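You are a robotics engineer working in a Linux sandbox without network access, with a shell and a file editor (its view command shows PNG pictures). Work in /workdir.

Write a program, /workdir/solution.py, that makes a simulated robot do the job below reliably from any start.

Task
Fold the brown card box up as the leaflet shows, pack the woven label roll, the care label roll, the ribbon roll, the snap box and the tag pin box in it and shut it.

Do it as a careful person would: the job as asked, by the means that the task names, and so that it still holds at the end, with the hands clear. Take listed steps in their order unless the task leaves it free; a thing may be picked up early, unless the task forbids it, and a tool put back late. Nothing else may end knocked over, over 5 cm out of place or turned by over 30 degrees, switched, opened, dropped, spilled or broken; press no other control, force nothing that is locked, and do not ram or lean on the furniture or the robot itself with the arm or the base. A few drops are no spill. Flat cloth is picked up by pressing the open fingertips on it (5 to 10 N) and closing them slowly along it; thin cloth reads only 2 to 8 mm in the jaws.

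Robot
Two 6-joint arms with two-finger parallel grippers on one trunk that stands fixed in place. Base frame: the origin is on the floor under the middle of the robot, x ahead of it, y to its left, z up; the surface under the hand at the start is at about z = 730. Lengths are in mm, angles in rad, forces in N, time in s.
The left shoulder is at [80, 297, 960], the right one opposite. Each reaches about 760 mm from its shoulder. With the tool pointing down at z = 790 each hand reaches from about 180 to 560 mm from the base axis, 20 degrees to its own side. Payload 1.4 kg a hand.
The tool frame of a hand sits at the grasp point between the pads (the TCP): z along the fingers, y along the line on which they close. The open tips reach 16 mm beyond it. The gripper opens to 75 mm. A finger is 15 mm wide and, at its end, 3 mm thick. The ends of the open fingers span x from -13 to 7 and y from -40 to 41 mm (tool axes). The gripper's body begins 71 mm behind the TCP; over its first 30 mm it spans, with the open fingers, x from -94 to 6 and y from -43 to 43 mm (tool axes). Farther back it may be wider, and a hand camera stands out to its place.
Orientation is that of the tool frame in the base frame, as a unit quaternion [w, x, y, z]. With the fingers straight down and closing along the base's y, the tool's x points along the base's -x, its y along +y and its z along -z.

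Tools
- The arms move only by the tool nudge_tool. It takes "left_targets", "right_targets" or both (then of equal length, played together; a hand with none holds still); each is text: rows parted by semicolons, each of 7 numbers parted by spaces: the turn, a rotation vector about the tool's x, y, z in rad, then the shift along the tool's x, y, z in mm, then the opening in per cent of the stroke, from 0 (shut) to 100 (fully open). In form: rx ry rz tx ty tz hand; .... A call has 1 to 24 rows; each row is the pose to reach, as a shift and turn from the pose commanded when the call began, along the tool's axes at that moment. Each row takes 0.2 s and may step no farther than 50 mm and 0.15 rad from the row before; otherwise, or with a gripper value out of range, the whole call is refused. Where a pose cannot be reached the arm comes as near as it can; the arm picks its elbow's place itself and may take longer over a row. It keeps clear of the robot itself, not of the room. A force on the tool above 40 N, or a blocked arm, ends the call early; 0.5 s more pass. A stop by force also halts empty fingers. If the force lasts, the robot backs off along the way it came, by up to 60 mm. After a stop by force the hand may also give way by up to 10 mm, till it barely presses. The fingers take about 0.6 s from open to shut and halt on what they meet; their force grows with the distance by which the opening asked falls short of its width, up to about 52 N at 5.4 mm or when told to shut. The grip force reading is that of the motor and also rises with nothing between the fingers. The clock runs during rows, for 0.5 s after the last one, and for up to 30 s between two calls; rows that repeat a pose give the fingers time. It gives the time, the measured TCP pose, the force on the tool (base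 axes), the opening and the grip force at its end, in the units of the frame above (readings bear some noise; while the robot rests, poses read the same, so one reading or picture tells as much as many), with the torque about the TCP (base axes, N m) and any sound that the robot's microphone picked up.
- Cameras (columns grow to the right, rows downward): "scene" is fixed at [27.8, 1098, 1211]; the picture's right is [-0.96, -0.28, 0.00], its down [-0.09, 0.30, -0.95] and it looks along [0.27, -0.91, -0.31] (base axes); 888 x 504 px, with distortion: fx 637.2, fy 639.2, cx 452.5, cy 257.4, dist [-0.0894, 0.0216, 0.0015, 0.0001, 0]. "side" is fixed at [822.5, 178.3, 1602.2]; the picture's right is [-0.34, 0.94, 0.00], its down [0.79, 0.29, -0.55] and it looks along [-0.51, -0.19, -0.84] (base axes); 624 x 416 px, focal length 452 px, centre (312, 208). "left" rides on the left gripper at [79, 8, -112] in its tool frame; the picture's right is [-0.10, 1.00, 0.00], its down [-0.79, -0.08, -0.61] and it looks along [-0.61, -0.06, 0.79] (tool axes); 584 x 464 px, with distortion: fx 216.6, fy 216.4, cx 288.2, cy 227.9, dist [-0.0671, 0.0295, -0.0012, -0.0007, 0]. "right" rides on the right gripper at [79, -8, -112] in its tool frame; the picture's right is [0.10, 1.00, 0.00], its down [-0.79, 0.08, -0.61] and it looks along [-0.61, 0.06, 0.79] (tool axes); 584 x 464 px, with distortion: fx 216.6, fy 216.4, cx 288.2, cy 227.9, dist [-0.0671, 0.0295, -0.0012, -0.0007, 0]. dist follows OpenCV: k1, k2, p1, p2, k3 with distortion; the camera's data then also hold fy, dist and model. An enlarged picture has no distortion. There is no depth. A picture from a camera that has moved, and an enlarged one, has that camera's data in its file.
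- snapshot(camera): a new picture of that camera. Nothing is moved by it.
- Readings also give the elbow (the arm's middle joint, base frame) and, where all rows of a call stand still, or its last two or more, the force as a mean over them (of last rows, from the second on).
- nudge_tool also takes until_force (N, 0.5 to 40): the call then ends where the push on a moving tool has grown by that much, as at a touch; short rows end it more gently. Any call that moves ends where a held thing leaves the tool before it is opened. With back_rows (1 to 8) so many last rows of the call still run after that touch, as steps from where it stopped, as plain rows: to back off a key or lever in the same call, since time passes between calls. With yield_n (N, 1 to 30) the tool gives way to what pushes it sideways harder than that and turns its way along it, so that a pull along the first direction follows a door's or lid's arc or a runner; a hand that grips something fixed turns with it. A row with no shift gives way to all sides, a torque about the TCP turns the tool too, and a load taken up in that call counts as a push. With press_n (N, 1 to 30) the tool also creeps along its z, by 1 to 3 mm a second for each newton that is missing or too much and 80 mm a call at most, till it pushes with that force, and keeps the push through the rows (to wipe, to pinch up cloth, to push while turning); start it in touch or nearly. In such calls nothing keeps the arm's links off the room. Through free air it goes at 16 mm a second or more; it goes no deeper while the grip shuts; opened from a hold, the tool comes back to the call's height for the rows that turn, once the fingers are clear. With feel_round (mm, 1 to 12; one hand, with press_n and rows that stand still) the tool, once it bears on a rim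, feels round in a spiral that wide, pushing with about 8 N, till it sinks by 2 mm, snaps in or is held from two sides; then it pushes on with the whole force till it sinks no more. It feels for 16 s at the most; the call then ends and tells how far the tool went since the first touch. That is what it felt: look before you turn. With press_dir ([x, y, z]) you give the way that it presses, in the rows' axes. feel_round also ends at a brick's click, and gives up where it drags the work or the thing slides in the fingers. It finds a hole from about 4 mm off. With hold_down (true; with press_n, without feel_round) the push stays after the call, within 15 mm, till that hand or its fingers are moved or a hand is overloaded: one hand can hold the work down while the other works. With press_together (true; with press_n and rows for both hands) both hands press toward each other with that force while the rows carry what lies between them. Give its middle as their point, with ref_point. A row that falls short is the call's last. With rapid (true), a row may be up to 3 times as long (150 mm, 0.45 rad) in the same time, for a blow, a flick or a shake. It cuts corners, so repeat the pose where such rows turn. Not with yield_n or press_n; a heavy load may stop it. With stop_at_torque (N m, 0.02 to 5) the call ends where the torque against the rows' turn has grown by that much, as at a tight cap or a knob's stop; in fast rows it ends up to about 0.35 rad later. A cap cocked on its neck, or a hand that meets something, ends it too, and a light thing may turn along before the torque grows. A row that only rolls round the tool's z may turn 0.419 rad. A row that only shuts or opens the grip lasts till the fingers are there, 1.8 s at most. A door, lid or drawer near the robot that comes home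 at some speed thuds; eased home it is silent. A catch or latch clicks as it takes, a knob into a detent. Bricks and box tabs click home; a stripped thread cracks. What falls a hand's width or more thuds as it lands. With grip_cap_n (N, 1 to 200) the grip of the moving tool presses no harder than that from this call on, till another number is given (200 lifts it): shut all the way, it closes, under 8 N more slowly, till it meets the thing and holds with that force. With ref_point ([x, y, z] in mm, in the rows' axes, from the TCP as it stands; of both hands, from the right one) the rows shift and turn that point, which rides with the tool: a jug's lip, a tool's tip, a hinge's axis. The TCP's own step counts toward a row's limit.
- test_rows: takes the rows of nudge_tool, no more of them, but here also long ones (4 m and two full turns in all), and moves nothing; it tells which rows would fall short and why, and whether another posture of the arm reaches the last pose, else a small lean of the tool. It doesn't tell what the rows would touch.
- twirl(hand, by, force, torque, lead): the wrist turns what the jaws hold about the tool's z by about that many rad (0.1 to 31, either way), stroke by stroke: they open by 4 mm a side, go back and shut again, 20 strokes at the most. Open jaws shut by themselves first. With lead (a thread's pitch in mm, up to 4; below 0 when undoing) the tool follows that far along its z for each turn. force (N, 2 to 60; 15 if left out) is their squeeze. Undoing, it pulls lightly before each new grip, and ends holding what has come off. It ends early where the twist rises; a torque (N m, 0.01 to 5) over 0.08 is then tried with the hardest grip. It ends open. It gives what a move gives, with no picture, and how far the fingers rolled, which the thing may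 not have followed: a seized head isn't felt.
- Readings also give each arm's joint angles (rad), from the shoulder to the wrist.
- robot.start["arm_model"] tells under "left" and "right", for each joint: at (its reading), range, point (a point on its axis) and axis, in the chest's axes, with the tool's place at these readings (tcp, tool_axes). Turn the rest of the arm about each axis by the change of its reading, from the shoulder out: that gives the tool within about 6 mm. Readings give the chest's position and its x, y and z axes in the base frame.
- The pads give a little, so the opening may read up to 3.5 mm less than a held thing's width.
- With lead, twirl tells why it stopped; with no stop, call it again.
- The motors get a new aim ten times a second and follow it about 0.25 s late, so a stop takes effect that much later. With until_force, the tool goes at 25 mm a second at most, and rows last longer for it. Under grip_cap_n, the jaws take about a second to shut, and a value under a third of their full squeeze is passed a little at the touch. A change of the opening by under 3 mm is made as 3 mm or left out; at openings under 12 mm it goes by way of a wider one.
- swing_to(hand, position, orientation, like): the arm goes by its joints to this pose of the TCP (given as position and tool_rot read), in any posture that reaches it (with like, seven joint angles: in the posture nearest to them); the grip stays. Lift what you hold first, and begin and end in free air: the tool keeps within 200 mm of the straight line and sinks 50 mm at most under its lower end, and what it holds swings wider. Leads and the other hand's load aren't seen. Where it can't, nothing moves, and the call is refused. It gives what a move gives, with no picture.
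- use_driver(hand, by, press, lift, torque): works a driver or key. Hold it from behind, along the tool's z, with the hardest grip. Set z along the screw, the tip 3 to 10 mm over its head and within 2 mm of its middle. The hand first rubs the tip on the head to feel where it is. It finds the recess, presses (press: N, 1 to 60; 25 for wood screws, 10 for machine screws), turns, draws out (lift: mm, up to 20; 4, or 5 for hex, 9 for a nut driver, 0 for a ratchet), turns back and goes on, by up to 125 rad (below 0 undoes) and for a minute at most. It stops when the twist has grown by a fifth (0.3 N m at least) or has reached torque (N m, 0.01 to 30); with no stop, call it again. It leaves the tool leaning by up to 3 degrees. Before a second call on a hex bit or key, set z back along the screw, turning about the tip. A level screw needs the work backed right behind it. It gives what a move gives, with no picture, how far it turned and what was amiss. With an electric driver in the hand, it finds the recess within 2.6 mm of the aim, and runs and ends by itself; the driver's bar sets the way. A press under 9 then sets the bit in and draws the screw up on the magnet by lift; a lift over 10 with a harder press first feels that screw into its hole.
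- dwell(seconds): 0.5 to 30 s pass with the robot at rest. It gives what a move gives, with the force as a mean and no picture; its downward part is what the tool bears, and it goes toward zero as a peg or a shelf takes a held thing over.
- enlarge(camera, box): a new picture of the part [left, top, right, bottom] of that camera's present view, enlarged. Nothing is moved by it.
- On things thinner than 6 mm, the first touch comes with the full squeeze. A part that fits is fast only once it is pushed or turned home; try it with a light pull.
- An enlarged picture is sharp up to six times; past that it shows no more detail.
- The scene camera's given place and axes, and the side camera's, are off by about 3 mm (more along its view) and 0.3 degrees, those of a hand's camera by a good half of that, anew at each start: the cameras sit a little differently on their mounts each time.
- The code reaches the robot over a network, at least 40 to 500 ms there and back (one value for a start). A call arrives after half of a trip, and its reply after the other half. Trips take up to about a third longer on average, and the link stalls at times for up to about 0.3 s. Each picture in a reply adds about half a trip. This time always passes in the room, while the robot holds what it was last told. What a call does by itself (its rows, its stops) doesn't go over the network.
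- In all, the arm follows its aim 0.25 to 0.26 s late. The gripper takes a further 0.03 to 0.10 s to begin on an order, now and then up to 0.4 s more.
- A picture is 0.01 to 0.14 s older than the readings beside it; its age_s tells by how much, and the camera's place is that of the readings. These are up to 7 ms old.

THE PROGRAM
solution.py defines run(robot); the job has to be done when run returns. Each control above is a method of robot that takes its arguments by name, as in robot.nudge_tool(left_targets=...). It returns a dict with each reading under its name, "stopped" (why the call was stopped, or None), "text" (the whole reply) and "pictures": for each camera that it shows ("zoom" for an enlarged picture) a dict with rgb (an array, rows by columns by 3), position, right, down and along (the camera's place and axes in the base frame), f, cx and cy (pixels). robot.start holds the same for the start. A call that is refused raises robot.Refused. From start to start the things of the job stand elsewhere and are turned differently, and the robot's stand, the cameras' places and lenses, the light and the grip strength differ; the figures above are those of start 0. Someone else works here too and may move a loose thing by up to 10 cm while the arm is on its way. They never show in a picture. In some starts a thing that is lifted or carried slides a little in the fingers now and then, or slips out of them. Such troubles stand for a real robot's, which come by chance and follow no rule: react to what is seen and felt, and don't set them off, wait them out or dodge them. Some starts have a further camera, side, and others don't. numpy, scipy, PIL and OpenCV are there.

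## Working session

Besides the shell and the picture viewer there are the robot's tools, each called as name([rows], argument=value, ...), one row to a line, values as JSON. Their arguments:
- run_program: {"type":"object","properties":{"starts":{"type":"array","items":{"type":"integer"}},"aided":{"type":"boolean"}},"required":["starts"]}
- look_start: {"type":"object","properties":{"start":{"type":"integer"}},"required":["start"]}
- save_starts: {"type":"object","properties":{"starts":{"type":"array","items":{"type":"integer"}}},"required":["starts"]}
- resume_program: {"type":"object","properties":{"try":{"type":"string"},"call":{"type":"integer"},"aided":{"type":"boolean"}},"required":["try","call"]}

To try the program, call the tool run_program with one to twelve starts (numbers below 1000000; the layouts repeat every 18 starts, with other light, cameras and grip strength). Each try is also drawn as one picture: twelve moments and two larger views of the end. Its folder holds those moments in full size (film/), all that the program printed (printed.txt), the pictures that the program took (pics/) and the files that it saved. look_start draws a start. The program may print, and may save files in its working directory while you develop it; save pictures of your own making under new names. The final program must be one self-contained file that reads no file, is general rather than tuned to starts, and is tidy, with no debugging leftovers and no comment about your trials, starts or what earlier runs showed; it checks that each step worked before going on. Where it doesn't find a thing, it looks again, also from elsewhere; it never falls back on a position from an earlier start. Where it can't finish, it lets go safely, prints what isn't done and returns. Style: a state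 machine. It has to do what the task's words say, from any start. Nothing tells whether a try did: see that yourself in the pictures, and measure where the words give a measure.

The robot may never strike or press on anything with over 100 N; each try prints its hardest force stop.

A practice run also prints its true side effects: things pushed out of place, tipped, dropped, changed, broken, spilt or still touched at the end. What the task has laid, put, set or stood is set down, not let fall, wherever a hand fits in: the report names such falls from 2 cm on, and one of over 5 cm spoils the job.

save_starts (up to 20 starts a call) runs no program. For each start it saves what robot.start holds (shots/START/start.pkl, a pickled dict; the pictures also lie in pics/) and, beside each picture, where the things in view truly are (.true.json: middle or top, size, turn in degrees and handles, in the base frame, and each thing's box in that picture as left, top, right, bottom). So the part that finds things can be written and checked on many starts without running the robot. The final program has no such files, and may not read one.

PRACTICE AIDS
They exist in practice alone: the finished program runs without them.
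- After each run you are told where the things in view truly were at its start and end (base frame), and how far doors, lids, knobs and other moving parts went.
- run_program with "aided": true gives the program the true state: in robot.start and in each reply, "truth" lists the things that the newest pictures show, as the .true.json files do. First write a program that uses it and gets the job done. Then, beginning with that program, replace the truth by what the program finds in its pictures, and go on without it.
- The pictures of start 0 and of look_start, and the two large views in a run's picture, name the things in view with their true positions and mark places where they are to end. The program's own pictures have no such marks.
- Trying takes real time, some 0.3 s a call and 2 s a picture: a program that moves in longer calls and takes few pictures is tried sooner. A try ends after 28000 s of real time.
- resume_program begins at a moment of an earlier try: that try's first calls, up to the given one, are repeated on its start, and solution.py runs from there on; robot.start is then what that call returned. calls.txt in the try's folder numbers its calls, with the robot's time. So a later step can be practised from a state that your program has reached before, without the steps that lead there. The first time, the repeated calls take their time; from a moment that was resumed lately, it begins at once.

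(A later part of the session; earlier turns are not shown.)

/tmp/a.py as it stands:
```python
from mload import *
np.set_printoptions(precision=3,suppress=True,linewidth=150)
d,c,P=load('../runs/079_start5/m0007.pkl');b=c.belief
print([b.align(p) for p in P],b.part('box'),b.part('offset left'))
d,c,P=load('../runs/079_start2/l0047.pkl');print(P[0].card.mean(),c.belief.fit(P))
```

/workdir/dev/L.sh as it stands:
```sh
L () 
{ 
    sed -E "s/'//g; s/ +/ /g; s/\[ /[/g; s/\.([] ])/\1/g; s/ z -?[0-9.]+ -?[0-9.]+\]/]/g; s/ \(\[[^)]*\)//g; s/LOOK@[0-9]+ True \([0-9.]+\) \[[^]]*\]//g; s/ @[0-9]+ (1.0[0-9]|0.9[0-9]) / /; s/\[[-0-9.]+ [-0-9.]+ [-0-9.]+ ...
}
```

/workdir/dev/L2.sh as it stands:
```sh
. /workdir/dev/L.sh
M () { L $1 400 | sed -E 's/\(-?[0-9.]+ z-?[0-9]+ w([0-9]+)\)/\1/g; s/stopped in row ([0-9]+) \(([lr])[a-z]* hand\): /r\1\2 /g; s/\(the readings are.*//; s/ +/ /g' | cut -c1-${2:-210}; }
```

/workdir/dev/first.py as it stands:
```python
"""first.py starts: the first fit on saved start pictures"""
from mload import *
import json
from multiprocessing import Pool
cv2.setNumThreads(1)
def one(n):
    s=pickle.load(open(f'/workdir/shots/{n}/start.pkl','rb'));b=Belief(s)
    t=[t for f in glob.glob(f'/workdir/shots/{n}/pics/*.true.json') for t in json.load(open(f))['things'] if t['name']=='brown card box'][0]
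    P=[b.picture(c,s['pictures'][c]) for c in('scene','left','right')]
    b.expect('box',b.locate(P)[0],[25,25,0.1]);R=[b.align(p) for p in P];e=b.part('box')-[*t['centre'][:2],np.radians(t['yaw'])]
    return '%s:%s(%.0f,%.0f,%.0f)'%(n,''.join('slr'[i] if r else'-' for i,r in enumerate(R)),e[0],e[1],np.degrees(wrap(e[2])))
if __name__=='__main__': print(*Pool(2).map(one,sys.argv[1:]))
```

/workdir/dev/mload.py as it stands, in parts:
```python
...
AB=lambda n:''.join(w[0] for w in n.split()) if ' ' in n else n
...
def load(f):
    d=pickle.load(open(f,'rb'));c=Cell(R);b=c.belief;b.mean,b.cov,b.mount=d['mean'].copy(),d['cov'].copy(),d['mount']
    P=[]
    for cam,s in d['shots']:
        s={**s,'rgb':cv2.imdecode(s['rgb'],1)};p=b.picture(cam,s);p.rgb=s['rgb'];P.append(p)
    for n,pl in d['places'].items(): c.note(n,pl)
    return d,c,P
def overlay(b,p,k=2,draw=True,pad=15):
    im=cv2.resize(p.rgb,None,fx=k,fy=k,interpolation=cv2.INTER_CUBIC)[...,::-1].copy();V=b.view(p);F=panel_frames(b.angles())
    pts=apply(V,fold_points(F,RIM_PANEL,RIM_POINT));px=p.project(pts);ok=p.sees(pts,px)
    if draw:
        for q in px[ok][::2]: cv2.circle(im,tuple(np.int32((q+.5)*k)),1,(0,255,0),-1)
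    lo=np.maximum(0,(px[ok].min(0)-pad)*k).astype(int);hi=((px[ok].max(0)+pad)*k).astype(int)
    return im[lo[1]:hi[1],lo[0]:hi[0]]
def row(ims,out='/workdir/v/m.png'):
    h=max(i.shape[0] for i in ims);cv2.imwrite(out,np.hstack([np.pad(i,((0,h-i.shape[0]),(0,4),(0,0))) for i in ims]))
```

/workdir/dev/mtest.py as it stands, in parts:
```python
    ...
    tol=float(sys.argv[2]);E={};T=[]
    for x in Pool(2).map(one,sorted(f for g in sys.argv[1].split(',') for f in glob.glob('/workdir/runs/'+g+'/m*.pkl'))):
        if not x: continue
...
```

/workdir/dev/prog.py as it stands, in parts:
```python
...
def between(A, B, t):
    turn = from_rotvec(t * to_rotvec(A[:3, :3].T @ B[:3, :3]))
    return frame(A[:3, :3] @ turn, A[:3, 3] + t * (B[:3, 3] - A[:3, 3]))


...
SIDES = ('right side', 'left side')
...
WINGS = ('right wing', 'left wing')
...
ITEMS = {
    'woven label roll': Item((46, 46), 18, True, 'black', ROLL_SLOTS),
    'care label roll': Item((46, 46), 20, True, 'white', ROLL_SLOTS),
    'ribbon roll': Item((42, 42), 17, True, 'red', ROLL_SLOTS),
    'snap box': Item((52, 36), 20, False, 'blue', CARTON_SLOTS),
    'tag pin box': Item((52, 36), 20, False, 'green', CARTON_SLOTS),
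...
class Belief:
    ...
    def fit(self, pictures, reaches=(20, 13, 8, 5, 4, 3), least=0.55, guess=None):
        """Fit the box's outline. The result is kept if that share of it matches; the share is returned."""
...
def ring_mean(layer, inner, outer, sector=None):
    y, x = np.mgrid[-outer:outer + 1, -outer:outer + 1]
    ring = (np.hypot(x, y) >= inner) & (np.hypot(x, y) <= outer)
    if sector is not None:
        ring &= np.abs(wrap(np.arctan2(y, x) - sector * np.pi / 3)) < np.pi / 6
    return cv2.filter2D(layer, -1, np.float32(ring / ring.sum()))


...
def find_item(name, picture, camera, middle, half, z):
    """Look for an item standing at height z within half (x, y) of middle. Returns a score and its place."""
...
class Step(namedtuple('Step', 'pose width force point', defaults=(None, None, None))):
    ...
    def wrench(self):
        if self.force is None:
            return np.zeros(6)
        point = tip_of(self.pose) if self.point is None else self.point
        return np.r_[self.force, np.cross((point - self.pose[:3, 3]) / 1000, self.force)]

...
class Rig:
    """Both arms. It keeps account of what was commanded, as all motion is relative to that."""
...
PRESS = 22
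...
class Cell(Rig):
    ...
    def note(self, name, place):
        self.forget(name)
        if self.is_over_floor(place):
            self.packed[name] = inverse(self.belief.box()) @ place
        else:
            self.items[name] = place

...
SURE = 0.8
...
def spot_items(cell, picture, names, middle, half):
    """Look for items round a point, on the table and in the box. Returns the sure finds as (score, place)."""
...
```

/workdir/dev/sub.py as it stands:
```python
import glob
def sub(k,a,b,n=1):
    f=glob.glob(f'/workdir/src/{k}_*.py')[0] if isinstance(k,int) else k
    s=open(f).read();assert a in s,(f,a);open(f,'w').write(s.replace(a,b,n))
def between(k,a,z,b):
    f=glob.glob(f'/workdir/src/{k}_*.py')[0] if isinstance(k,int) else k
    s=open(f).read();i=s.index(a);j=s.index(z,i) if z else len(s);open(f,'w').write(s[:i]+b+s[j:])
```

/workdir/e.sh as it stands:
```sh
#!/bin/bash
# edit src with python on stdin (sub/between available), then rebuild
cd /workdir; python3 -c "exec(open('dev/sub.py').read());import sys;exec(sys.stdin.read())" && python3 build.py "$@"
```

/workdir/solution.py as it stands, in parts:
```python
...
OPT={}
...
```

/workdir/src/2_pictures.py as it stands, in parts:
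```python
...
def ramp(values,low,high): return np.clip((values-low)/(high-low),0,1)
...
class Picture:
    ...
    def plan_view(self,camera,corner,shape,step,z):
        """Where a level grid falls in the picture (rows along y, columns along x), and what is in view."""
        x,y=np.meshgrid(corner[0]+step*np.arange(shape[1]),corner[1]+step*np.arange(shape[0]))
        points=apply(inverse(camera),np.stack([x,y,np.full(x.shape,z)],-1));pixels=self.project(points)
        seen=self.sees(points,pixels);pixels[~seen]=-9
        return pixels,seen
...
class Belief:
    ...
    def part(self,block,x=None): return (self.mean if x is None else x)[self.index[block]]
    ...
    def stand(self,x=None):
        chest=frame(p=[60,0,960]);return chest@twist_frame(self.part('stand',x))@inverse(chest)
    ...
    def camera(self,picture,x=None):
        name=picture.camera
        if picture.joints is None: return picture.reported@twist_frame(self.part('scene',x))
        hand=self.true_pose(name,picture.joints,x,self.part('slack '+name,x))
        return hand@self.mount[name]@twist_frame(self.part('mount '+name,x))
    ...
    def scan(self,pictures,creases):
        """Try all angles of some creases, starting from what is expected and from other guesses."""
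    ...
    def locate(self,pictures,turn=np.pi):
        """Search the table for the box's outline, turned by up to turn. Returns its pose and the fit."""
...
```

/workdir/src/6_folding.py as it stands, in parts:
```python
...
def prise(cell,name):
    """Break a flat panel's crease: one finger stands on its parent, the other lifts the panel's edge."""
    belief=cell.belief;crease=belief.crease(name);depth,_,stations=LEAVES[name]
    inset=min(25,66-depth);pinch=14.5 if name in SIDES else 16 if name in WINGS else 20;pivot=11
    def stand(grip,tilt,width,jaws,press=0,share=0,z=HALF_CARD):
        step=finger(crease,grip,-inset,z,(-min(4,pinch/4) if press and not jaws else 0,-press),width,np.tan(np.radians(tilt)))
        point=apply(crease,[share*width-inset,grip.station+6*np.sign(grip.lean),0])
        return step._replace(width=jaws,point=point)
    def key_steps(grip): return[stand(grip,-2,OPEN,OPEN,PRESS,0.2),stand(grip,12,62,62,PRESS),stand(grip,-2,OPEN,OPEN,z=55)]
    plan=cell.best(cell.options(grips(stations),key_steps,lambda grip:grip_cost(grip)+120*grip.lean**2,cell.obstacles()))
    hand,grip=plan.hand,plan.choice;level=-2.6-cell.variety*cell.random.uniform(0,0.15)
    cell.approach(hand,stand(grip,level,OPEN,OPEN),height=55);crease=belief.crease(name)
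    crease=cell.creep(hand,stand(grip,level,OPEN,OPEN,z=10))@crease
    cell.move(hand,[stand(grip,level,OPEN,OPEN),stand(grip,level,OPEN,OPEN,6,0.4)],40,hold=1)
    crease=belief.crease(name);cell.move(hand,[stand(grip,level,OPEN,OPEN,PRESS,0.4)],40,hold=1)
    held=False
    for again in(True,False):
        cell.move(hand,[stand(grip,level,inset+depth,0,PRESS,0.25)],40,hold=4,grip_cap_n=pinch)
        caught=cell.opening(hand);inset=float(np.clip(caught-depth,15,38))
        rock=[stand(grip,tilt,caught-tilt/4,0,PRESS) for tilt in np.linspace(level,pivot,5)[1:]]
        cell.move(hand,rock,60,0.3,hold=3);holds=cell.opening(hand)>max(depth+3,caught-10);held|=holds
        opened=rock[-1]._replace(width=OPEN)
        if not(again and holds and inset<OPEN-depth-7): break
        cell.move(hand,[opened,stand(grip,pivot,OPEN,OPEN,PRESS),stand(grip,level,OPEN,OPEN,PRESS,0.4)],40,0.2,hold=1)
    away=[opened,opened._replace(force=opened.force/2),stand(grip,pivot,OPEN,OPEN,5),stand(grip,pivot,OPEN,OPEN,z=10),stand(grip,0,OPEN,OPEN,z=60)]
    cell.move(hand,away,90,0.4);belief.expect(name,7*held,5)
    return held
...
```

save_starts(starts=[18,19,20,21,22,23,24,25,26,27,28,29,30,31,32,33,34,35])

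```text
shots/18: start.pkl, pics/000_scene.true.json, pics/000_right.true.json, pics/000_left.true.json, pics/000_side.true.json
shots/19: start.pkl, pics/000_scene.true.json, pics/000_right.true.json, pics/000_left.true.json, pics/000_side.true.json
shots/20: start.pkl, pics/000_scene.true.json, pics/000_right.true.json, pics/000_left.true.json, pics/000_side.true.json
shots/21: start.pkl, pics/000_scene.true.json, pics/000_right.true.json, pics/000_left.true.json, pics/000_side.true.json
shots/22: start.pkl, pics/000_scene.true.json, pics/000_right.true.json, pics/000_left.true.json, pics/000_side.true.json
shots/23: start.pkl, pics/000_scene.true.json, pics/000_right.true.json, pics/000_left.true.json, pics/000_side.true.json
shots/24: start.pkl, pics/000_scene.true.json, pics/000_right.true.json, pics/000_left.true.json, pics/000_side.true.json
shots/25: start.pkl, pics/000_scene.true.json, pics/000_right.true.json, pics/000_left.true.json, pics/000_side.true.json
shots/26: start.pkl, pics/000_scene.true.json, pics/000_right.true.json, pics/000_left.true.json, pics/000_side.true.json
shots/27: start.pkl, pics/000_scene.true.json, pics/000_right.true.json, pics/000_left.true.json, pics/000_side.true.json
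shots/28: start.pkl, pics/000_scene.true.json, pics/000_right.true.json, pics/000_left.true.json, pics/000_side.true.json
shots/29: start.pkl, pics/000_scene.true.json, pics/000_right.true.json, pics/000_left.true.json, pics/000_side.true.json
shots/30: start.pkl, pics/000_scene.true.json, pics/000_right.true.json, pics/000_left.true.json, pics/000_side.true.json
shots/31: start.pkl, pics/000_scene.true.json, pics/000_right.true.json, pics/000_left.true.json, pics/000_side.true.json
shots/32: start.pkl, pics/000_scene.true.json, pics/000_right.true.json, pics/000_left.true.json, pics/000_side.true.json
shots/33: start.pkl, pics/000_scene.true.json, pics/000_right.true.json, pics/000_left.true.json, pics/000_side.true.json
shots/34: start.pkl, pics/000_scene.true.json, pics/000_right.true.json, pics/000_left.true.json, pics/000_side.true.json
shots/35: start.pkl, pics/000_scene.true.json, pics/000_right.true.json, pics/000_left.true.json, pics/000_side.true.json
```

```bash
cd /workdir; ./e.sh dev <<'EOF'
between(2,"        score=cv2.GaussianBlur(counts,(0,0),1.5)[:60,:60]","        return float(reds",'''        broad=cv2.blur(counts,(17,17));pairs=broad[:60,:60]+0.9*broad[17:77,26:86]
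        score=cv2.GaussianBlur(counts,(0,0),1.5)[:60,:60]*(pairs>0.9*pairs.max())
        i,j=np.unravel_index(score.argmax(),score.shape)
''')
EOF
cd dev; python3 first.py $(seq 0 35); python3 - < /tmp/a.py
```

```text
3310 lines; long: [1056, 1184, 2616, 2907]
0:slr(4,-2,1) 1:slr(2,-3,-0) 2:slr(5,-0,-0) 3:slr(3,-6,-0) 4:slr(2,0,0) 5:s-r(1,-1,0) 6:slr(5,1,0) 7:slr(1,-3,0) 8:slr(-1,-2,0) 9:slr(5,-2,-0) 10:slr(-5,-4,-0) 11:slr(2,-0,0) 12:slr(3,-3,0) 13:-lr(-4,1,-1) 14:slr(3,-1,-0) 15:slr(5,0,-0) 16:slr(2,2,1) 17:slr(1,1,-0) 18:slr(2,-2,1) 19:slr(4,-1,-0) 20:slr(4,-1,-0) 21:slr(4,-4,-0) 22:slr(1,-2,0) 23:slr(-2,0,0) 24:slr(5,-3,0) 25:slr(3,-2,0) 26:slr(1,-3,0) 27:slr(5,-5,-0) 28:slr(-3,3,-0) 29:slr(-2,-2,-0) 30:slr(4,-0,0) 31:slr(-3,-1,-0) 32:slr(4,-7,-0) 33:slr(4,-1,-0) 34:slr(4,0,1) 35:slr(3,-4,0)
[False, True] [323.268 151.514   2.881] [0. 0. 0. 0. 0. 0.]
0.3070276 1.0
```

```bash
cd /workdir/dev; cat > /tmp/a.py <<'EOF'
from mload import *
np.set_printoptions(precision=3,suppress=True,linewidth=150)
d,c,P=load('../runs/079_start5/m0007.pkl');b=c.belief;p=P[0]
g=b.locate([p],.25);print(g,p.joints,P[1].joints,b.mount['left'][:3,3])
m,cv=b.mean.copy(),b.cov.copy()
print(b.fit([p],(30,20,13,8,5,4,3,3),0,g[0]),b.part('box'),b.part('offset left'),b.part('mount left'));ims=[overlay(b,p,1.5)]
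b.mean,b.cov=m,cv*25
print(b.fit([p],(30,20,13,8,5,4,3,3),0,g[0]),b.part('box'),b.part('offset left'),b.part('mount left'),b.part('creases'));ims+=[overlay(b,p,1.5)]
row(ims)
EOF
python3 - < /tmp/a.py
```

```text
(array([344.   , 152.   ,   3.035]), np.float32(0.71817714)) [0.064 0.427 1.603 1.211 1.566 0.069] [0.75  0.896 0.79  1.414 1.544 0.768] [  78.864    7.359 -111.976]
0.25 [328.464 154.494   2.886] [ 0.003  0.002  0.004  0.014  0.012 -0.018] [ 0.    -0.     0.     0.049 -0.066 -0.057]
1.02 [327.896 154.258   2.888] [ 0.019 -0.005 -0.005  0.017  0.01  -0.099] [ 0.    -0.001  0.001  0.166  0.27  -0.224] [ 0.04  -0.036  0.055 -0.041  0.    -0.102  0.043  0.02   0.016 -0.115 -0.18   0.005  0.017 -0.12 ]
```

View /workdir/v/m.png

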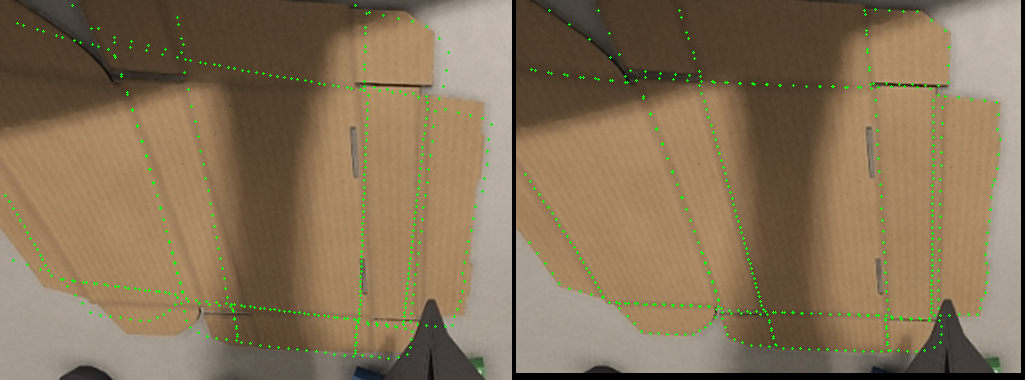

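```bash
cd /workdir; ./e.sh dev <<'EOF'
sub(2,"least=0.55,guess=None):","least=0.55,start=None):")
sub(2,"x=self.mean.copy();prior=np.linalg.inv(self.cov)\n        if guess is not None: x[self.index['box']]=guess\n","x=self.mean if start is None else start;prior=np.linalg.inv(self.cov)\n")
between(2,"        guesses=(self.locate([picture],0.25)[0],None)","    def scan(self","""        mean,cov=self.mean,self.cov;located=mean.copy();located[self.index['box']]=self.locate([picture],0.25)[0]
        for start in(located,mean):
            self.cov=25*cov;self.fit([picture],(30,20,13,8,5,4),0.7,start)
            rough,self.mean,self.cov=self.mean,mean,cov
            if self.fit([picture],(5,4,3),0.8,rough)>=0.8: return True
        return False
""")
sub(2,"[0.012,0.015,0.015,0.03,0.035,0.025]","[0.013,0.015,0.015,0.036,0.036,0.036]")
EOF
cd dev; python3 first.py $(seq 0 35)
```

```text
3316 lines; long: [1062, 1190, 2622, 2913]
0:slr(4,-2,1) 1:slr(2,-3,-0) 2:slr(5,-0,-0) 3:slr(4,-6,0) 4:slr(2,0,0) 5:slr(1,-1,0) 6:slr(5,0,1) 7:slr(1,-3,0) 8:slr(-0,-3,1) 9:slr(5,-2,-0) 10:slr(-6,-3,-0) 11:slr(2,0,0) 12:slr(3,-2,0) 13:-lr(-5,1,-1) 14:slr(3,-1,-0) 15:slr(5,0,-0) 16:slr(2,2,1) 17:slr(1,1,-0) 18:slr(2,-2,1) 19:slr(4,-1,-0) 20:slr(4,-1,-0) 21:slr(4,-4,-0) 22:slr(1,-2,0) 23:slr(-2,0,0) 24:slr(6,-4,0) 25:slr(3,-2,0) 26:slr(2,-3,1) 27:slr(5,-5,-0) 28:slr(-3,3,-0) 29:slr(-3,-1,-0) 30:slr(6,-1,0) 31:slr(-3,-1,0) 32:slr(3,-7,-0) 33:slr(4,-2,-0) 34:slr(4,0,1) 35:slr(3,-4,0)
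```

```bash
cd /workdir; cat src/3_finding.py; sed -n '/^ROLL_SLOTS/,/^def carried/p' src/1_base.py | head -8; ls runs/079_start5/i09[0-4]*.pkl | xargs -n1 basename | tr '\n' ' '
```

```text
"§ Finding the items"
def colour_map(picture,colour):
    """How much each pixel looks like the body of an item of that colour."""
    red,yellow=picture.red,picture.yellow
    if colour=='red': return np.clip(red-np.abs(yellow),0,1.3)
    if colour=='blue': return ramp(-yellow,0.05,0.35)*ramp(-red,0.02,0.2)
    if colour=='green': return ramp(-red,0.05,0.35)*ramp(yellow,0.0,0.15)
    return picture.light if colour=='white' else -picture.light
def ring_mean(layer,inner,outer,sector=None):
    y,x=np.mgrid[-outer:outer+1,-outer:outer+1];ring=(np.hypot(x,y)>=inner)&(np.hypot(x,y)<=outer)
    if sector is not None: ring&=np.abs(wrap(np.arctan2(y,x)-sector*np.pi/3))<np.pi/6
    return cv2.filter2D(layer,-1,np.float32(ring/ring.sum()))
def roll_response(colour,layer,tint):
    """How well a roll is centred on each pixel of a plan view at 1 mm a pixel; 1 is a sure match."""
    sectors=range(6)
    if colour=='white':
        steps=np.sort([ring_mean(layer,17,21,s)-ring_mean(layer,25,29,s) for s in sectors],0)
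        core=ring_mean(layer,8,10);groove=np.minimum(ring_mean(layer,0,4),ring_mean(layer,13,16))-core
        rough=np.sqrt(np.maximum(ring_mean(layer**2,13,20)-ring_mean(layer,13,20)**2,0))
        plain=ramp(rough,0.16,0.08)*ramp(ring_mean(tint,12,20),0.25,0.15)
        return np.sqrt(np.maximum(steps[1]+steps[2],0)*np.maximum(groove+0.005,0)/0.015)*plain
    body=np.min([ring_mean(layer,12,19,s) for s in sectors],0);response=body-ring_mean(layer,0,8)
    if colour=='red': return response/0.35*ramp(body,0.35,0.6)
    surround=np.sort([ring_mean(layer,27,31,s) for s in sectors],0)[1]
    return response/0.6*ramp(body-surround,0.1,0.4)*ramp(ring_mean(tint,12,19),0.6,0.4)
def match_carton(name,layer,slant):
    """Match a small box's label, rim and sides in a plan view. Returns the score, the pixel and the turn."""
    half=45;best=(0,None,0)
    def paint(corners):
        mask=np.zeros((2*half+1,)*2,np.uint8)
        return np.float32(cv2.fillConvexPoly(mask,cv2.convexHull(np.int32((corners[:,:2]+half)*8)),1,shift=3))
    for offsets in(np.arange(0,180,9),np.arange(-6,7,1.5)):
        for yaw in best[2]+np.radians(offsets):
            top,label=(item_outline(name,grow)@rot_z(yaw).T for grow in(0,-3.5))
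            template=cv2.GaussianBlur(paint(np.r_[top,top+slant])-paint(label),(0,0),1.2)
            _,peak,_,at=cv2.minMaxLoc(cv2.matchTemplate(layer,template,cv2.TM_CCOEFF_NORMED))
            if peak>best[0]: best=(peak,np.array(at)+half,yaw)
    return best[0]/0.6,best[1],best[2]
def find_item(name,picture,camera,middle,half,z):
    """Look for an item standing at height z within half (x, y) of middle. Returns a score and its place."""
    item=ITEMS[name];top=z+item.height;edge=36
    colour=np.float32(colour_map(picture,item.colour))
    def plan(middle,half):
        corner=np.round(middle[:2])-half
        return corner,*picture.plan_view(camera,corner,(2*half[1]+1,2*half[0]+1),1,top)
    corner,pixels,seen=plan(middle,np.array(half)+edge);layer=sample(colour,pixels)
    if item.is_round:
        tint=sample(np.float32(np.hypot(picture.red,picture.yellow)),pixels)
        response=roll_response(item.colour,layer,tint)*(ring_mean(np.float32(seen),0,24)>0.97)
        _,score,_,at=cv2.minMaxLoc(cv2.GaussianBlur(response,(0,0),1.5)[edge:-edge,edge:-edge])
        return score,frame(p=[*(corner+at+edge),z])
    _,amount,_,at=cv2.minMaxLoc(ring_mean(layer,0,34)[edge:-edge,edge:-edge])
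    if amount<0.04: return 0,None
    middle=corner+at+edge;corner,pixels,seen=plan(middle,np.array([75,75]))
    slant=(camera[:3,3]-[*middle,top])*item.height/(camera[2,3]-z)
    score,at,yaw=match_carton(name,sample(colour,pixels),slant)
    if at is None or not seen[at[1]-28:at[1]+29,at[0]-28:at[0]+29].all(): return 0,None
    return score,frame(rot_z(yaw),[*(corner+at),z])
ROLL_SLOTS=((-56,24),(0,26),(56,24))
CARTON_SLOTS=((-38,-27),(38,-27))
Item=namedtuple('Item','size height is_round colour slots')
ITEMS={'woven label roll':Item((46,46),18,True,'black',ROLL_SLOTS),'care label roll':Item((46,46),20,True,'white',ROLL_SLOTS),'ribbon roll':Item((42,42),17,True,'red',ROLL_SLOTS),
 'snap box':Item((52,36),20,False,'blue',CARTON_SLOTS),'tag pin box':Item((52,36),20,False,'green',CARTON_SLOTS)}
def carried_by(name):
i0900.pkl i0904.pkl i0908.pkl i0912.pkl i0916.pkl i0925.pkl i0929.pkl i0933.pkl i0937.pkl i0941.pkl 
```

```bash
cd /workdir/dev; cat > itest.py <<'EOF'
"""itest.py glob name: find scores for an item where it is in the box"""
from mload import *
from multiprocessing import Pool
cv2.setNumThreads(1)
name=[n for n in ITEMS if n.startswith(sys.argv[2])][0]
def one(f):
    d=pickle.load(open(f,'rb'));t=d['truth'].get(name)
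    if t is None or (t[2]-ITEMS[name].height/2>731.5)!=('out' not in sys.argv): return None
    d,c,P=load(f);p=P[0];cam=c.belief.camera(p);z=t[2]-ITEMS[name].height/2
    px,seen=p.plan_view(cam,t[:2]-45,(91,91),1,z+ITEMS[name].height)
    if not seen[20:70,20:70].all(): return None
    s,pl=find_item(name,p,cam,t[:3],(15,15),z);im=cv2.remap(p.rgb,*np.float32(px).transpose(2,0,1).copy(),cv2.INTER_LINEAR)[...,::-1].copy()
    cv2.putText(im,'%.2f'%s,(0,10),0,.4,(0,255,255));return f,s,im,None if pl is None else pl[:2,3]-t[:2]
if __name__=='__main__':
    R=[r for r in Pool(2).map(one,sorted(f for g in sys.argv[1].split(',') for f in glob.glob('/workdir/runs/'+g+'/i*.pkl'))) if r]
    print(len(R),'below',sum(r[1]<SURE for r in R),np.percentile([r[1] for r in R],[10,25,50,75]).round(2),'err90',np.percentile([np.hypot(*r[3]) for r in R if r[1]>=SURE],90).round(1))
    R=[r for r in R if r[1]<SURE];R=R[::len(R)//40+1];I=[r[2] for r in R]+[np.zeros((91,91,3),np.uint8)]*(-len(R)%10)
    if I: cv2.imwrite('/workdir/v/m.png',np.vstack([np.hstack(I[i:i+10]) for i in range(0,len(I),10)]))
EOF
python3 itest.py '072_*,079_*' woven
```

```text
69 below 50 [0.   0.   0.08 0.92] err90 9.4
```

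View /workdir/v/m.png

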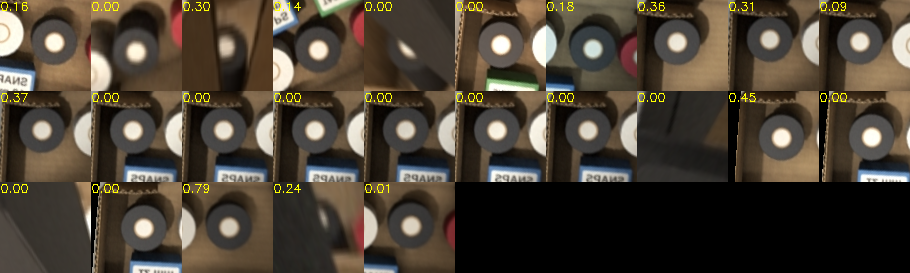

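```bash
cd /workdir; ./e.sh dev <<'EOF'
between(3,"    surround=np.sort([ring_mean(layer,27,31,s)","def match_carton","""    own=ring_mean(tint,12,19)
    contrasts=[np.maximum(body-ring_mean(layer,27,31,s),2*(ring_mean(tint,27,31,s)-own)) for s in sectors]
    return response/0.6*ramp(np.sort(contrasts,0)[2],0.1,0.35)*ramp(own,0.6,0.4)
""")
EOF
cd dev; python3 itest.py '072_*,079_*' woven; cp ../v/m.png ../v/m1.png; for n in care ribbon snap tag; do python3 itest.py '072_*,079_*' $n; cp ../v/m.png ../v/m_$n.png; done; python3 - <<'EOF'
import cv2,numpy as np
cv2.imwrite('/workdir/v/m.png',np.vstack([cv2.imread('/workdir/v/%s.png'%n) for n in('m1','m_care','m_ribbon','m_snap','m_tag')]))
EOF
```

```text
3320 lines; long: [1066, 1194, 2626, 2917]
69 below 9 [0.   1.59 1.68 1.71] err90 8.3
77 below 6 [1.96 2.98 3.41 3.57] err90 8.1
69 below 10 [0.   1.78 1.87 1.94] err90 8.3
36 below 6 [0.68 1.31 1.47 1.48] err90 7.5
9 below 0 [1.33 1.41 1.47 1.48] err90 9.2
```

View /workdir/v/m.png

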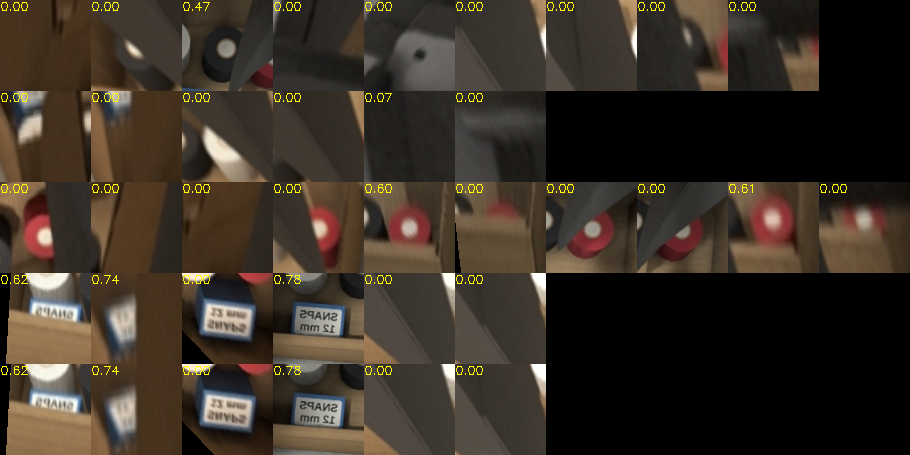

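```bash
cd /workdir/dev; cat > fp.py <<'EOF'
from mload import *
from multiprocessing import Pool
cv2.setNumThreads(1)
def one(f):
    d,c,P=load(f);p=P[0];out=[];eye=c.belief.camera(p)[:3,3]
    for n,(s,pl) in spot_items(c,p,sys.argv[2:],d['middle'],np.maximum(d['half'],130)).items():
        t=d['truth'].get(n)
        if t is None or np.hypot(*(pl[:2,3]-t[:2]))>22: out.append('%s %s %.2f %s %s'%(f[14:-4],AB(n),s,pl[:2,3].round(),None if t is None else t[:2]))
    return out
if __name__=='__main__':
    F=sorted(f for g in sys.argv[1].split(',') for f in glob.glob('/workdir/runs/'+g+'/i*.pkl'));print(len(F))
    for o in Pool(2).map(one,F):
        if o: print(*o)
EOF
python3 fp.py '072_*,079_*' 'woven label roll' | head -20; cd ..; grep -h -E "> prise (right|left) side" runs/079_start{1,6,8,2,3,5}/printed.txt | sed -E "s/> prise //; s/ side//; s/ +/ /g; s/LOOK[^]]*\]//; s/\) \(/|/g" | cut -c1-105
```

```text
287
079_start5/i0670 wlr 2.09 [ 315. -343.] [ 325. -308.]
right L s20 (0,-0.15,-1,0)  (-0.1 z3 w75|0.5 z1 w74|0.8 z1 w63|-1.3 z-2 w38) = False
right L s18 (25,-0.15,-1,0|-0.0 z3 w74|0.5 z1 w74|1.0 z1 w63|-1.1 z-2 w41) = False
right L s13 (0,-0.15,-1,0|-0.3 z2 w74|0.3 z1 w74|0.7 z1 w62|-0.7 z-2 w41) = False
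right L s12 (25,-0.15,-1,0|-0.1 z3 w74|0.4 z2 w74|1.1 z1 w60|-1.0 z-2 w37) = False
right L s20 (25,-0.15,-1,0|-0.0 z4 w75|0.8 z2 w74|1.5 z1 w60|-0.8 z-2 w35) = False
right L s7 (0,0,-1,0|0.0 z2 w75|0.4 z2 w75|0.6 z1 w62|-0.5 z1 w61|1.0 z2 w75|0.6 z1 w62|0.1 z1 w61) = Tru
left L s25 (25,-0.15,1,0)  (-0.0 z0 w75|0.1 z-1 w75|0.0 z-1 w66|0.2 z-2 w64|0.4 z-1 w74|-0.3 z-2 w65|-0.2
left L s25 (25,-0.15,1,0|0.2 z1 w75|0.5 z-1 w75|-0.0 z-2 w63|-0.1 z-2 w61|0.6 z-1 w75|-0.1 z-1 w62|0.3 z-
right R s11 (0,0.15,1,0)  (-0.4 z-1 w75|0.5 z-2 w75|0.6 z-2 w65|0.4 z-3 w52) = False
right L s13 (25,-0.15,-1,0)  (0.1 z2 w75|0.9 z0 w75|1.0 z-0 w64|-1.4 z-5 w21) = False
right L s8 (25,-0.15,-1,0)  (0.1 z1 w75|0.7 z0 w74|1.4 z-0 w60|0.5 z-1 w59|1.6 z-0 w75|1.3 z-1 w60|1.2 z-
left L s24 (25,-0.15,1,0|-0.5 z-3 w75|0.1 z-2 w75|-0.4 z-3 w64|-2.4 z-7 w34) = False
left L s23 (25,-0.15,1,0)  (-0.3 z-2 w75|0.6 z-2 w75|0.2 z-3 w63|-2.3 z-7 w32) = False
left L s21 (25,-0.15,1,0)  (-0.4 z-4 w75|0.3 z-2 w75|-0.0 z-2 w63|-3.1 z-8 w19) = False
left L s19 (25,-0.15,1,0)  (-0.3 z-2 w75|0.8 z-1 w74|1.1 z-2 w60|-1.6 z-7 w39) = False
left L s17 (25,-0.15,1,0)  (-0.3 z-2 w75|0.2 z-3 w75|-0.4 z-4 w64|-1.6 z-6 w44) = False
left L s21 (0,-0.3,1,0|-0.7 z-4 w75|0.1 z-3 w74|0.1 z-5 w66|-2.6 z-9 w30) = False
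left L s13 (25,-0.15,1,0)  (-0.5 z-2 w75|0.6 z-2 w74|0.9 z-4 w58|-1.2 z-7 w37) = False
left L s25 (25,-0.15,1,0)  (-0.4 z-4 w75|0.9 z-2 w75|0.7 z-3 w61|-0.1 z-4 w58|1.1 z-2 w75|0.8 z-3 w58|0.4
right R s2 (0,0.15,1,0|0.3 z-0 w75|1.0 z-1 w75|0.9 z-1 w62|0.2 z-2 w45) = False
right L s10 (-25,-0.15,-1,0|-0.1 z-1 w75|0.2 z-2 w74|1.2 z-3 w59|0.0 z-4 w44) = False
right L s10 (25,-0.15,-1,0|0.0 z-1 w75|0.8 z-1 w74|1.9 z-2 w60|0.7 z-3 w58|2.1 z-2 w75|1.8 z-3 w59|1.6 z-
left L s25 (25,-0.15,1,0|-0.3 z-5 w74|-0.0 z-5 w74|-0.2 z-6 w67|-0.5 z-6 w65|0.1 z-5 w75|-0.3 z-5 w66|-0.
right R s25 (0,0,1,0) 
right L s25 (0,0,-1,0|0.1 z2 w75|0.4 z-0 w74|0.8 z-0 w60|-0.4 z-1 w59|0.9 z0 w75|0.8 z-0 w59|0.6 z-0 w58)
right L s25 (25,0,-1,0|0.1 z1 w75|0.5 z1 w75|1.4 z-0 w58|-0.1 z-1 w57|1.6 z0 w74|1.4 z-0 w56|0.9 z-1 w54)
left L s25 (25,-0.15,1,0|-0.2 z-3 w75|0.6 z-2 w75|-0.2 z-4 w67|0.1 z-3 w64|0.7 z-2 w74|-0.2 z-3 w66|-0.2 
right R s25 (0,0,1,0|0.5 z-2 w75|0.7 z-2 w75|0.7 z-2 w64|-0.5 z-2 w63|0.7 z-1 w75|0.3 z-2 w62|-0.3 z-2 w6
left L s25 (25,-0.15,1,0|-0.3 z-1 w75|0.2 z-2 w75|-0.1 z-2 w66|-0.5 z-3 w64|0.2 z-2 w74|-0.3 z-3 w66|-0.1
right L s25 (25,-0.15,-1,0) 
right L s12 (-25,0,-1,0) 
right L s13 (25,-0.15,-1,0) 
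right L s13 (0,-0.15,-1,0)  (0.2 z0 w75|1.0 z-0 w74|1.3 z-1 w64|0.5 z-0 w63|1.2 z0 w74|1.1 z-1 w63|1.4 z0
left L s25 (25,-0.15,1,0)  (-0.3 z-3 w75|0.2 z-2 w75|-0.9 z-4 w63|-1.1 z-5 w62|-0.5 z-3 w75|-1.0 z-4 w63|
```

```bash
cd /workdir; python3 dev/scan.py "[(x,y,w) for x in (385,400,415) for y in (-25,25,70) for w in (178,188)]" rSp,rSb > /tmp/s1.txt & python3 dev/scan.py "[(x,y,w) for x in (355,370,385) for y in (-10,33,70) for w in (178,188)]" lSp,lSb > /tmp/s2.txt; wait; paste /tmp/s1.txt /tmp/s2.txt; cat > dev/x_prise.py <<'EOF'
_mv=Rig.move
def move(s,hand,steps,*a,**k):
    if INP[0] and 'grip_cap_n' in k: k['grip_cap_n']=float(OPT['pinch'])
    _mv(s,hand,steps,*a,**k)
    if INP[0] and s.wanted[hand].wrench[2]<-20: note('F%.0f g%.0f'%(s.reply[hand+'_contact_force'][2],s.reply[hand+'_grip_force']))
Rig.move=move
EOF
python3 build.py dev calls=200 resume=/workdir/runs/079_start6/s0168.pkl extra=x_prise.py pinch=11.5
```

```text
              rSp   rSb 	              lSp   lSb 
 385 -25 178   22,   21,	 355 -10 178   25,   11,
 385 -25 188   25,   24 	 355 -10 188   25,   13,
 385  25 178   22,   17 	 355  33 178   24,    9,
 385  25 188   25,   10,	 355  33 188   25    12,
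 385  70 178   15    10,	 355  70 178   25     7 
 385  70 188   25,   22,	 355  70 188   25    14 
 400 -25 178   25    22,	 370 -10 178   19,   12,
 400 -25 188   25    14,	 370 -10 188   18,   13,
 400  25 178   25    16,	 370  33 178   24,    9,
 400  25 188   25    13,	 370  33 188   23,   13,
 400  70 178   25    10,	 370  70 178   25    13,
 400  70 188   25    22,	 370  70 188   25    10 
 415 -25 178   25    17,	 385 -10 178   22;    4;
 415 -25 188   25    15,	 385 -10 188    6     5;
 415  25 178   25    17,	 385  33 178   14,    9,
 415  25 188   25    10,	 385  33 188   25,   12,
 415  70 178   25    12,	 385  70 178   25,   12,
 415  70 188   25    21,	 385  70 188   25,   12,
3320 lines; long: [1066, 1194, 2626, 2917]
```

resume_program(try="079_start6", call=168, aided=true)

```text
start 6: the program ran to its end; ended at 380 s after 48 calls; force stops 1, the hardest at 40 N; side effects: none; picture: runs/081_start6/film.png
truly, at the start (base frame, mm): brown card box middle [326.0, 84.0, 731.0], turned 149.0 degrees; woven label roll middle [503.0, -228.0, 739.0], turned -2.0 degrees; brown card box inside top [325.0, 82.0, 733.0], turned 149.0 degrees; care label roll middle [425.0, -132.0, 740.0], turned 92.0 degrees; ribbon roll middle [533.0, -12.0, 738.0], turned 151.0 degrees; snap box middle [551.0, 72.0, 740.0], turned 71.0 degrees; tag pin box middle [546.0, 266.0, 740.0], turned -179.0 degrees; brown card box left lid wing middle [330.0, -123.0, 731.0], turned to 0.0 degrees (shut 90.0, open 0.0); brown card box lid middle [238.0, -65.0, 731.0], turned to -0.0 degrees (shut 90.0, open 0.0); brown card box left back ear middle [383.0, -53.0, 731.0], turned to 0.0 degrees (shut 90.0, open 0.0); brown card box lid flap middle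 [197.0, -134.0, 731.0], turned to 0.0 degrees (shut 90.0, open 0.0); brown card box front wall middle [372.0, 161.0, 731.0], turned to -0.0 degrees (shut 90.0, open 0.0); brown card box back wall middle [281.0, 7.0, 731.0], turned to -0.0 degrees (shut 90.0, open 0.0); brown card box right side middle [224.0, 145.0, 731.0], turned to 0.0 degrees (shut 90.0, open 0.0); brown card box wall top middle [385.0, 183.0, 731.0], turned to -0.0 degrees (shut 90.0, open 0.0); brown card box right front ear middle [271.0, 223.0, 731.0], turned to -0.0 degrees (shut 90.0, open 0.0)
truly, at the end (base frame, mm): brown card box middle [352.0, 20.0, 731.0], turned -173.0 degrees; woven label roll middle [348.0, -316.0, 739.0], turned -92.0 degrees; brown card box inside top [352.0, 19.0, 733.0], turned -173.0 degrees; care label roll middle [529.0, -248.0, 740.0], turned 62.0 degrees; ribbon roll middle [446.0, -306.0, 738.0], turned 121.0 degrees; snap box middle [551.0, 72.0, 740.0], turned 71.0 degrees; tag pin box middle [546.0, 266.0, 740.0], turned -179.0 degrees; brown card box left back ear middle [466.0, -54.0, 753.0], turned to -12.4 degrees (shut 90.0, open 0.0); brown card box left front ear middle [444.0, 124.0, 753.0], turned to -11.9 degrees (shut 90.0, open 0.0); brown card box left lid wing middle [482.0, -140.0, 732.0], turned to 0.7 degrees (shut 90.0, open 0.0); brown card box left side middle [450.0, 33.0, 754.0], turned to 84.3 degrees (shut 90.0, open 0.0); brown card box lid middle [374.0, -152.0, 732.0], turned to 0.2 degrees (shut 90.0, open 0.0); brown card box back wall middle [363.0, -68.0, 731.0], turned to -0.0 degrees (shut 90.0, open 0.0); brown card box wall top middle [337.0, 134.0, 732.0], turned to -0.1 degrees (shut 90.0, open 0.0); brown card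 box front wall middle [340.0, 109.0, 732.0], turned to 0.1 degrees (shut 90.0, open 0.0); brown card box inner wall middle [334.0, 160.0, 732.0], turned to 0.1 degrees (shut 90.0, open 0.0)
truly, parts that move: brown card box left lid wing turns from 90 (shut) to 0 (open) degrees: 0 at the start, 0 to 0.7 on the way, 0.7 at the end; brown card box lid turns from 90 (shut) to 0 (open) degrees: -0 at the start, -0.2 to 0.2 on the way, 0.2 at the end; brown card box left back ear turns from 90 (shut) to 0 (open) degrees: 0 at the start, -12.4 to 3.4 on the way, -12.4 at the end; brown card box lid flap turns from 90 (shut) to 0 (open) degrees: 0 at the start, 0 to 0.4 on the way, 0.4 at the end; brown card box front wall turns from 90 (shut) to 0 (open) degrees: -0 at the start, -0 to 0.3 on the way, 0.1 at the end; brown card box back wall turns from 90 (shut) to 0 (open) degrees: -0 at the start, -0 to 5.5 on the way, -0 at the end; brown card box right side turns from 90 (shut) to 0 (open) degrees: 0 at the start, 0 to 161.4 on the way, 88.5 at the end; brown card box wall top turns from 90 (shut) to 0 (open) degrees: -0 at the start, -0.2 to -0 on the way, -0.1 at the end
```

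```bash
cd /workdir; . dev/L2.sh; L runs/081_start6 330; python3 build.py dev calls=91 resume=/workdir/runs/079_start1/s0090.pkl extra=x_prise.py pinch=11.5
```

```text
[168]> prise left side L s24 (25,-0.15,1,0) (-0.4 z-2 w75) (0.3 z-2 w75) F21 g0 (-0.5 z-3 w64) F21 g16 (-0.5 z-4 w62) F22 g9 (0.2 z-2 w75) F22 g0 STOP@179 stopped in row 5 (left hand): the force 
sides: stopped: stopped in row 5 (left hand): the force on the tool passed its limit at 40 N (the readings are from after the stop); the commanded pose is now the measured one
> withdraw  365,17,184  ls=3/7 lfe=1/0 lbe=4/0
[187]> prise left side L s25 (25,-0.15,1,0)  (-0.4 z-3 w75) (0.1 z-2 w74) F21 g0 (-0.4 z-3 w63) F20 g10 (-0.4 z-4 w60) F21 g11 (0.2 z-3 w75) F20 g0 (-0.4 z-4 w61) F22 g15 (-0.6 z-4 w60) F21 g7 = True
[200]> bend left side 170 L s19 (25,-0.15,1,0.12) R s25 gap28   361,21,188  ls=85/84 lfe=-11/-12 lbe=-13/-12
[216]stopped at 216
3320 lines; long: [1066, 1194, 2626, 2917]
```

resume_program(try="079_start1", call=90, aided=true)

```text
start 1: the program ran to its end; ended at 180 s after 14 calls; force stops 0; side effects: none; picture: runs/082_start1/film.png
truly, at the start (base frame, mm): brown card box middle [360.0, 204.0, 731.0], turned 172.0 degrees; woven label roll middle [483.0, -118.0, 739.0], turned -84.0 degrees; brown card box inside top [359.0, 202.0, 733.0], turned 172.0 degrees; care label roll middle [565.0, -11.0, 740.0], turned 88.0 degrees; ribbon roll middle [514.0, 71.0, 738.0], turned -3.0 degrees; snap box middle [567.0, 251.0, 740.0], turned -143.0 degrees; tag pin box middle [640.0, 373.0, 740.0], turned 1.0 degrees; brown card box lid flap middle [323.0, -46.0, 731.0], turned to 0.0 degrees (shut 90.0, open 0.0); brown card box right lid wing middle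 [226.0, 46.0, 731.0], turned to 0.0 degrees (shut 90.0, open 0.0); brown card box lid middle [334.0, 32.0, 731.0], turned to -0.0 degrees (shut 90.0, open 0.0); brown card box right front ear middle [255.0, 312.0, 731.0], turned to -0.0 degrees (shut 90.0, open 0.0); brown card box right side middle [242.0, 221.0, 731.0], turned to 0.0 degrees (shut 90.0, open 0.0); brown card box front wall middle [373.0, 292.0, 731.0], turned to -0.0 degrees (shut 90.0, open 0.0); brown card box wall top middle [377.0, 318.0, 731.0], turned to -0.0 degrees (shut 90.0, open 0.0); brown card box inner wall middle [380.0, 343.0, 731.0], turned to 0.0 degrees (shut 90.0, open 0.0); brown card box right back ear middle [229.0, 133.0, 731.0], turned to 0.0 degrees (shut 90.0, open 0.0)
truly, at the end (base frame, mm): brown card box middle [377.0, 47.0, 731.0], turned -177.0 degrees; woven label roll middle [503.0, -292.0, 739.0], turned -115.0 degrees; brown card box inside top [377.0, 45.0, 733.0], turned -177.0 degrees; care label roll middle [565.0, -11.0, 740.0], turned 88.0 degrees; ribbon roll middle [571.0, 156.0, 738.0], turned -2.0 degrees; snap box middle [567.0, 251.0, 740.0], turned -143.0 degrees; tag pin box middle [640.0, 373.0, 740.0], turned 1.0 degrees; brown card box wall top middle [370.0, 162.0, 732.0], turned to 0.8 degrees (shut 90.0, open 0.0); brown card box inner wall middle [369.0, 187.0, 732.0], turned to 0.4 degrees (shut 90.0, open 0.0); brown card box front wall middle [372.0, 136.0, 732.0], turned to 0.2 degrees (shut 90.0, open 0.0); brown card box back wall middle [383.0, -42.0, 732.0], turned to 0.1 degrees (shut 90.0, open 0.0); brown card box lid middle [388.0, -126.0, 732.0], turned to -0.1 degrees (shut 90.0, open 0.0); brown card box right lid wing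 middle [279.0, -135.0, 732.0], turned to 0.3 degrees (shut 90.0, open 0.0); brown card box right back ear middle [264.0, -49.0, 732.0], turned to 0.3 degrees (shut 90.0, open 0.0); brown card box left front ear middle [491.0, 145.0, 732.0], turned to 0.0 degrees (shut 90.0, open 0.0); brown card box right front ear middle [253.0, 131.0, 732.0], turned to 0.1 degrees (shut 90.0, open 0.0)
truly, parts that move: brown card box lid flap turns from 90 (shut) to 0 (open) degrees: 0 at the start, 0 to 0.3 on the way, 0.3 at the end; brown card box right lid wing turns from 90 (shut) to 0 (open) degrees: 0 at the start, 0 to 0.3 on the way, 0.3 at the end; brown card box lid turns from 90 (shut) to 0 (open) degrees: -0 at the start, -0.1 to -0 on the way, -0.1 at the end; brown card box right front ear turns from 90 (shut) to 0 (open) degrees: -0 at the start, -0 to 0.1 on the way, 0.1 at the end; brown card box right side turns from 90 (shut) to 0 (open) degrees: 0 at the start, 0 to 0.5 on the way, 0.1 at the end; brown card box front wall turns from 90 (shut) to 0 (open) degrees: -0 at the start, -0.1 to 0.3 on the way, 0.2 at the end; brown card box wall top turns from 90 (shut) to 0 (open) degrees: -0 at the start, -0 to 0.9 on the way, 0.8 at the end; brown card box inner wall turns from 90 (shut) to 0 (open) degrees: 0 at the start, 0 to 0.4 on the way, 0.4 at the end
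```

```bash
cd /workdir; . dev/L2.sh; L $(ls -d runs/*|tail -1) 330; grep -n "nudge\|stop" runs/081_start6/calls.txt | tail -3 | cut -c1-200
```

```text
[90]> prise right side L s17 (0,-0.15,-1,0) (-0.3 z4 w74) (0.3 z2 w74) F25 g0 (1.0 z1 w61) F21 g8 (-0.8 z-2 w38) F20 g0 = False  374,44,183 rs=2 rfe=-0/0 rbe=0/0
[104]stopped at 104
212:212 374.6 s nudge_tool
213:213 378.2 s nudge_tool
214:214 379.2 s nudge_tool
```

```bash
cd /workdir; ./e.sh dev calls=91 resume=/workdir/runs/079_start1/s0090.pkl extra=x_prise.py <<'EOF'
sub(6,"        cell.move(hand,[stand(grip,level,inset+depth,0,PRESS,0.25)],40,hold=4,grip_cap_n=pinch)\n","""        cell.move(hand,[stand(grip,level,inset+depth,0,PRESS,0.45)],40,hold=5,grip_cap_n=8)
        cell.move(hand,[stand(grip,level,inset+depth,0,PRESS,0.2)],40,hold=1,grip_cap_n=pinch)
""")
sub(6,"pinch=14.5 if name in SIDES else 16 if name in WINGS else 20","pinch=13 if name in SIDES else 15 if name in WINGS else 18")
sub('dev/x_prise.py',"    if INP[0] and 'grip_cap_n' in k: k['grip_cap_n']=float(OPT['pinch'])\n","")
EOF
```

```text
3321 lines; long: [1066, 1194, 2627, 2918]
```

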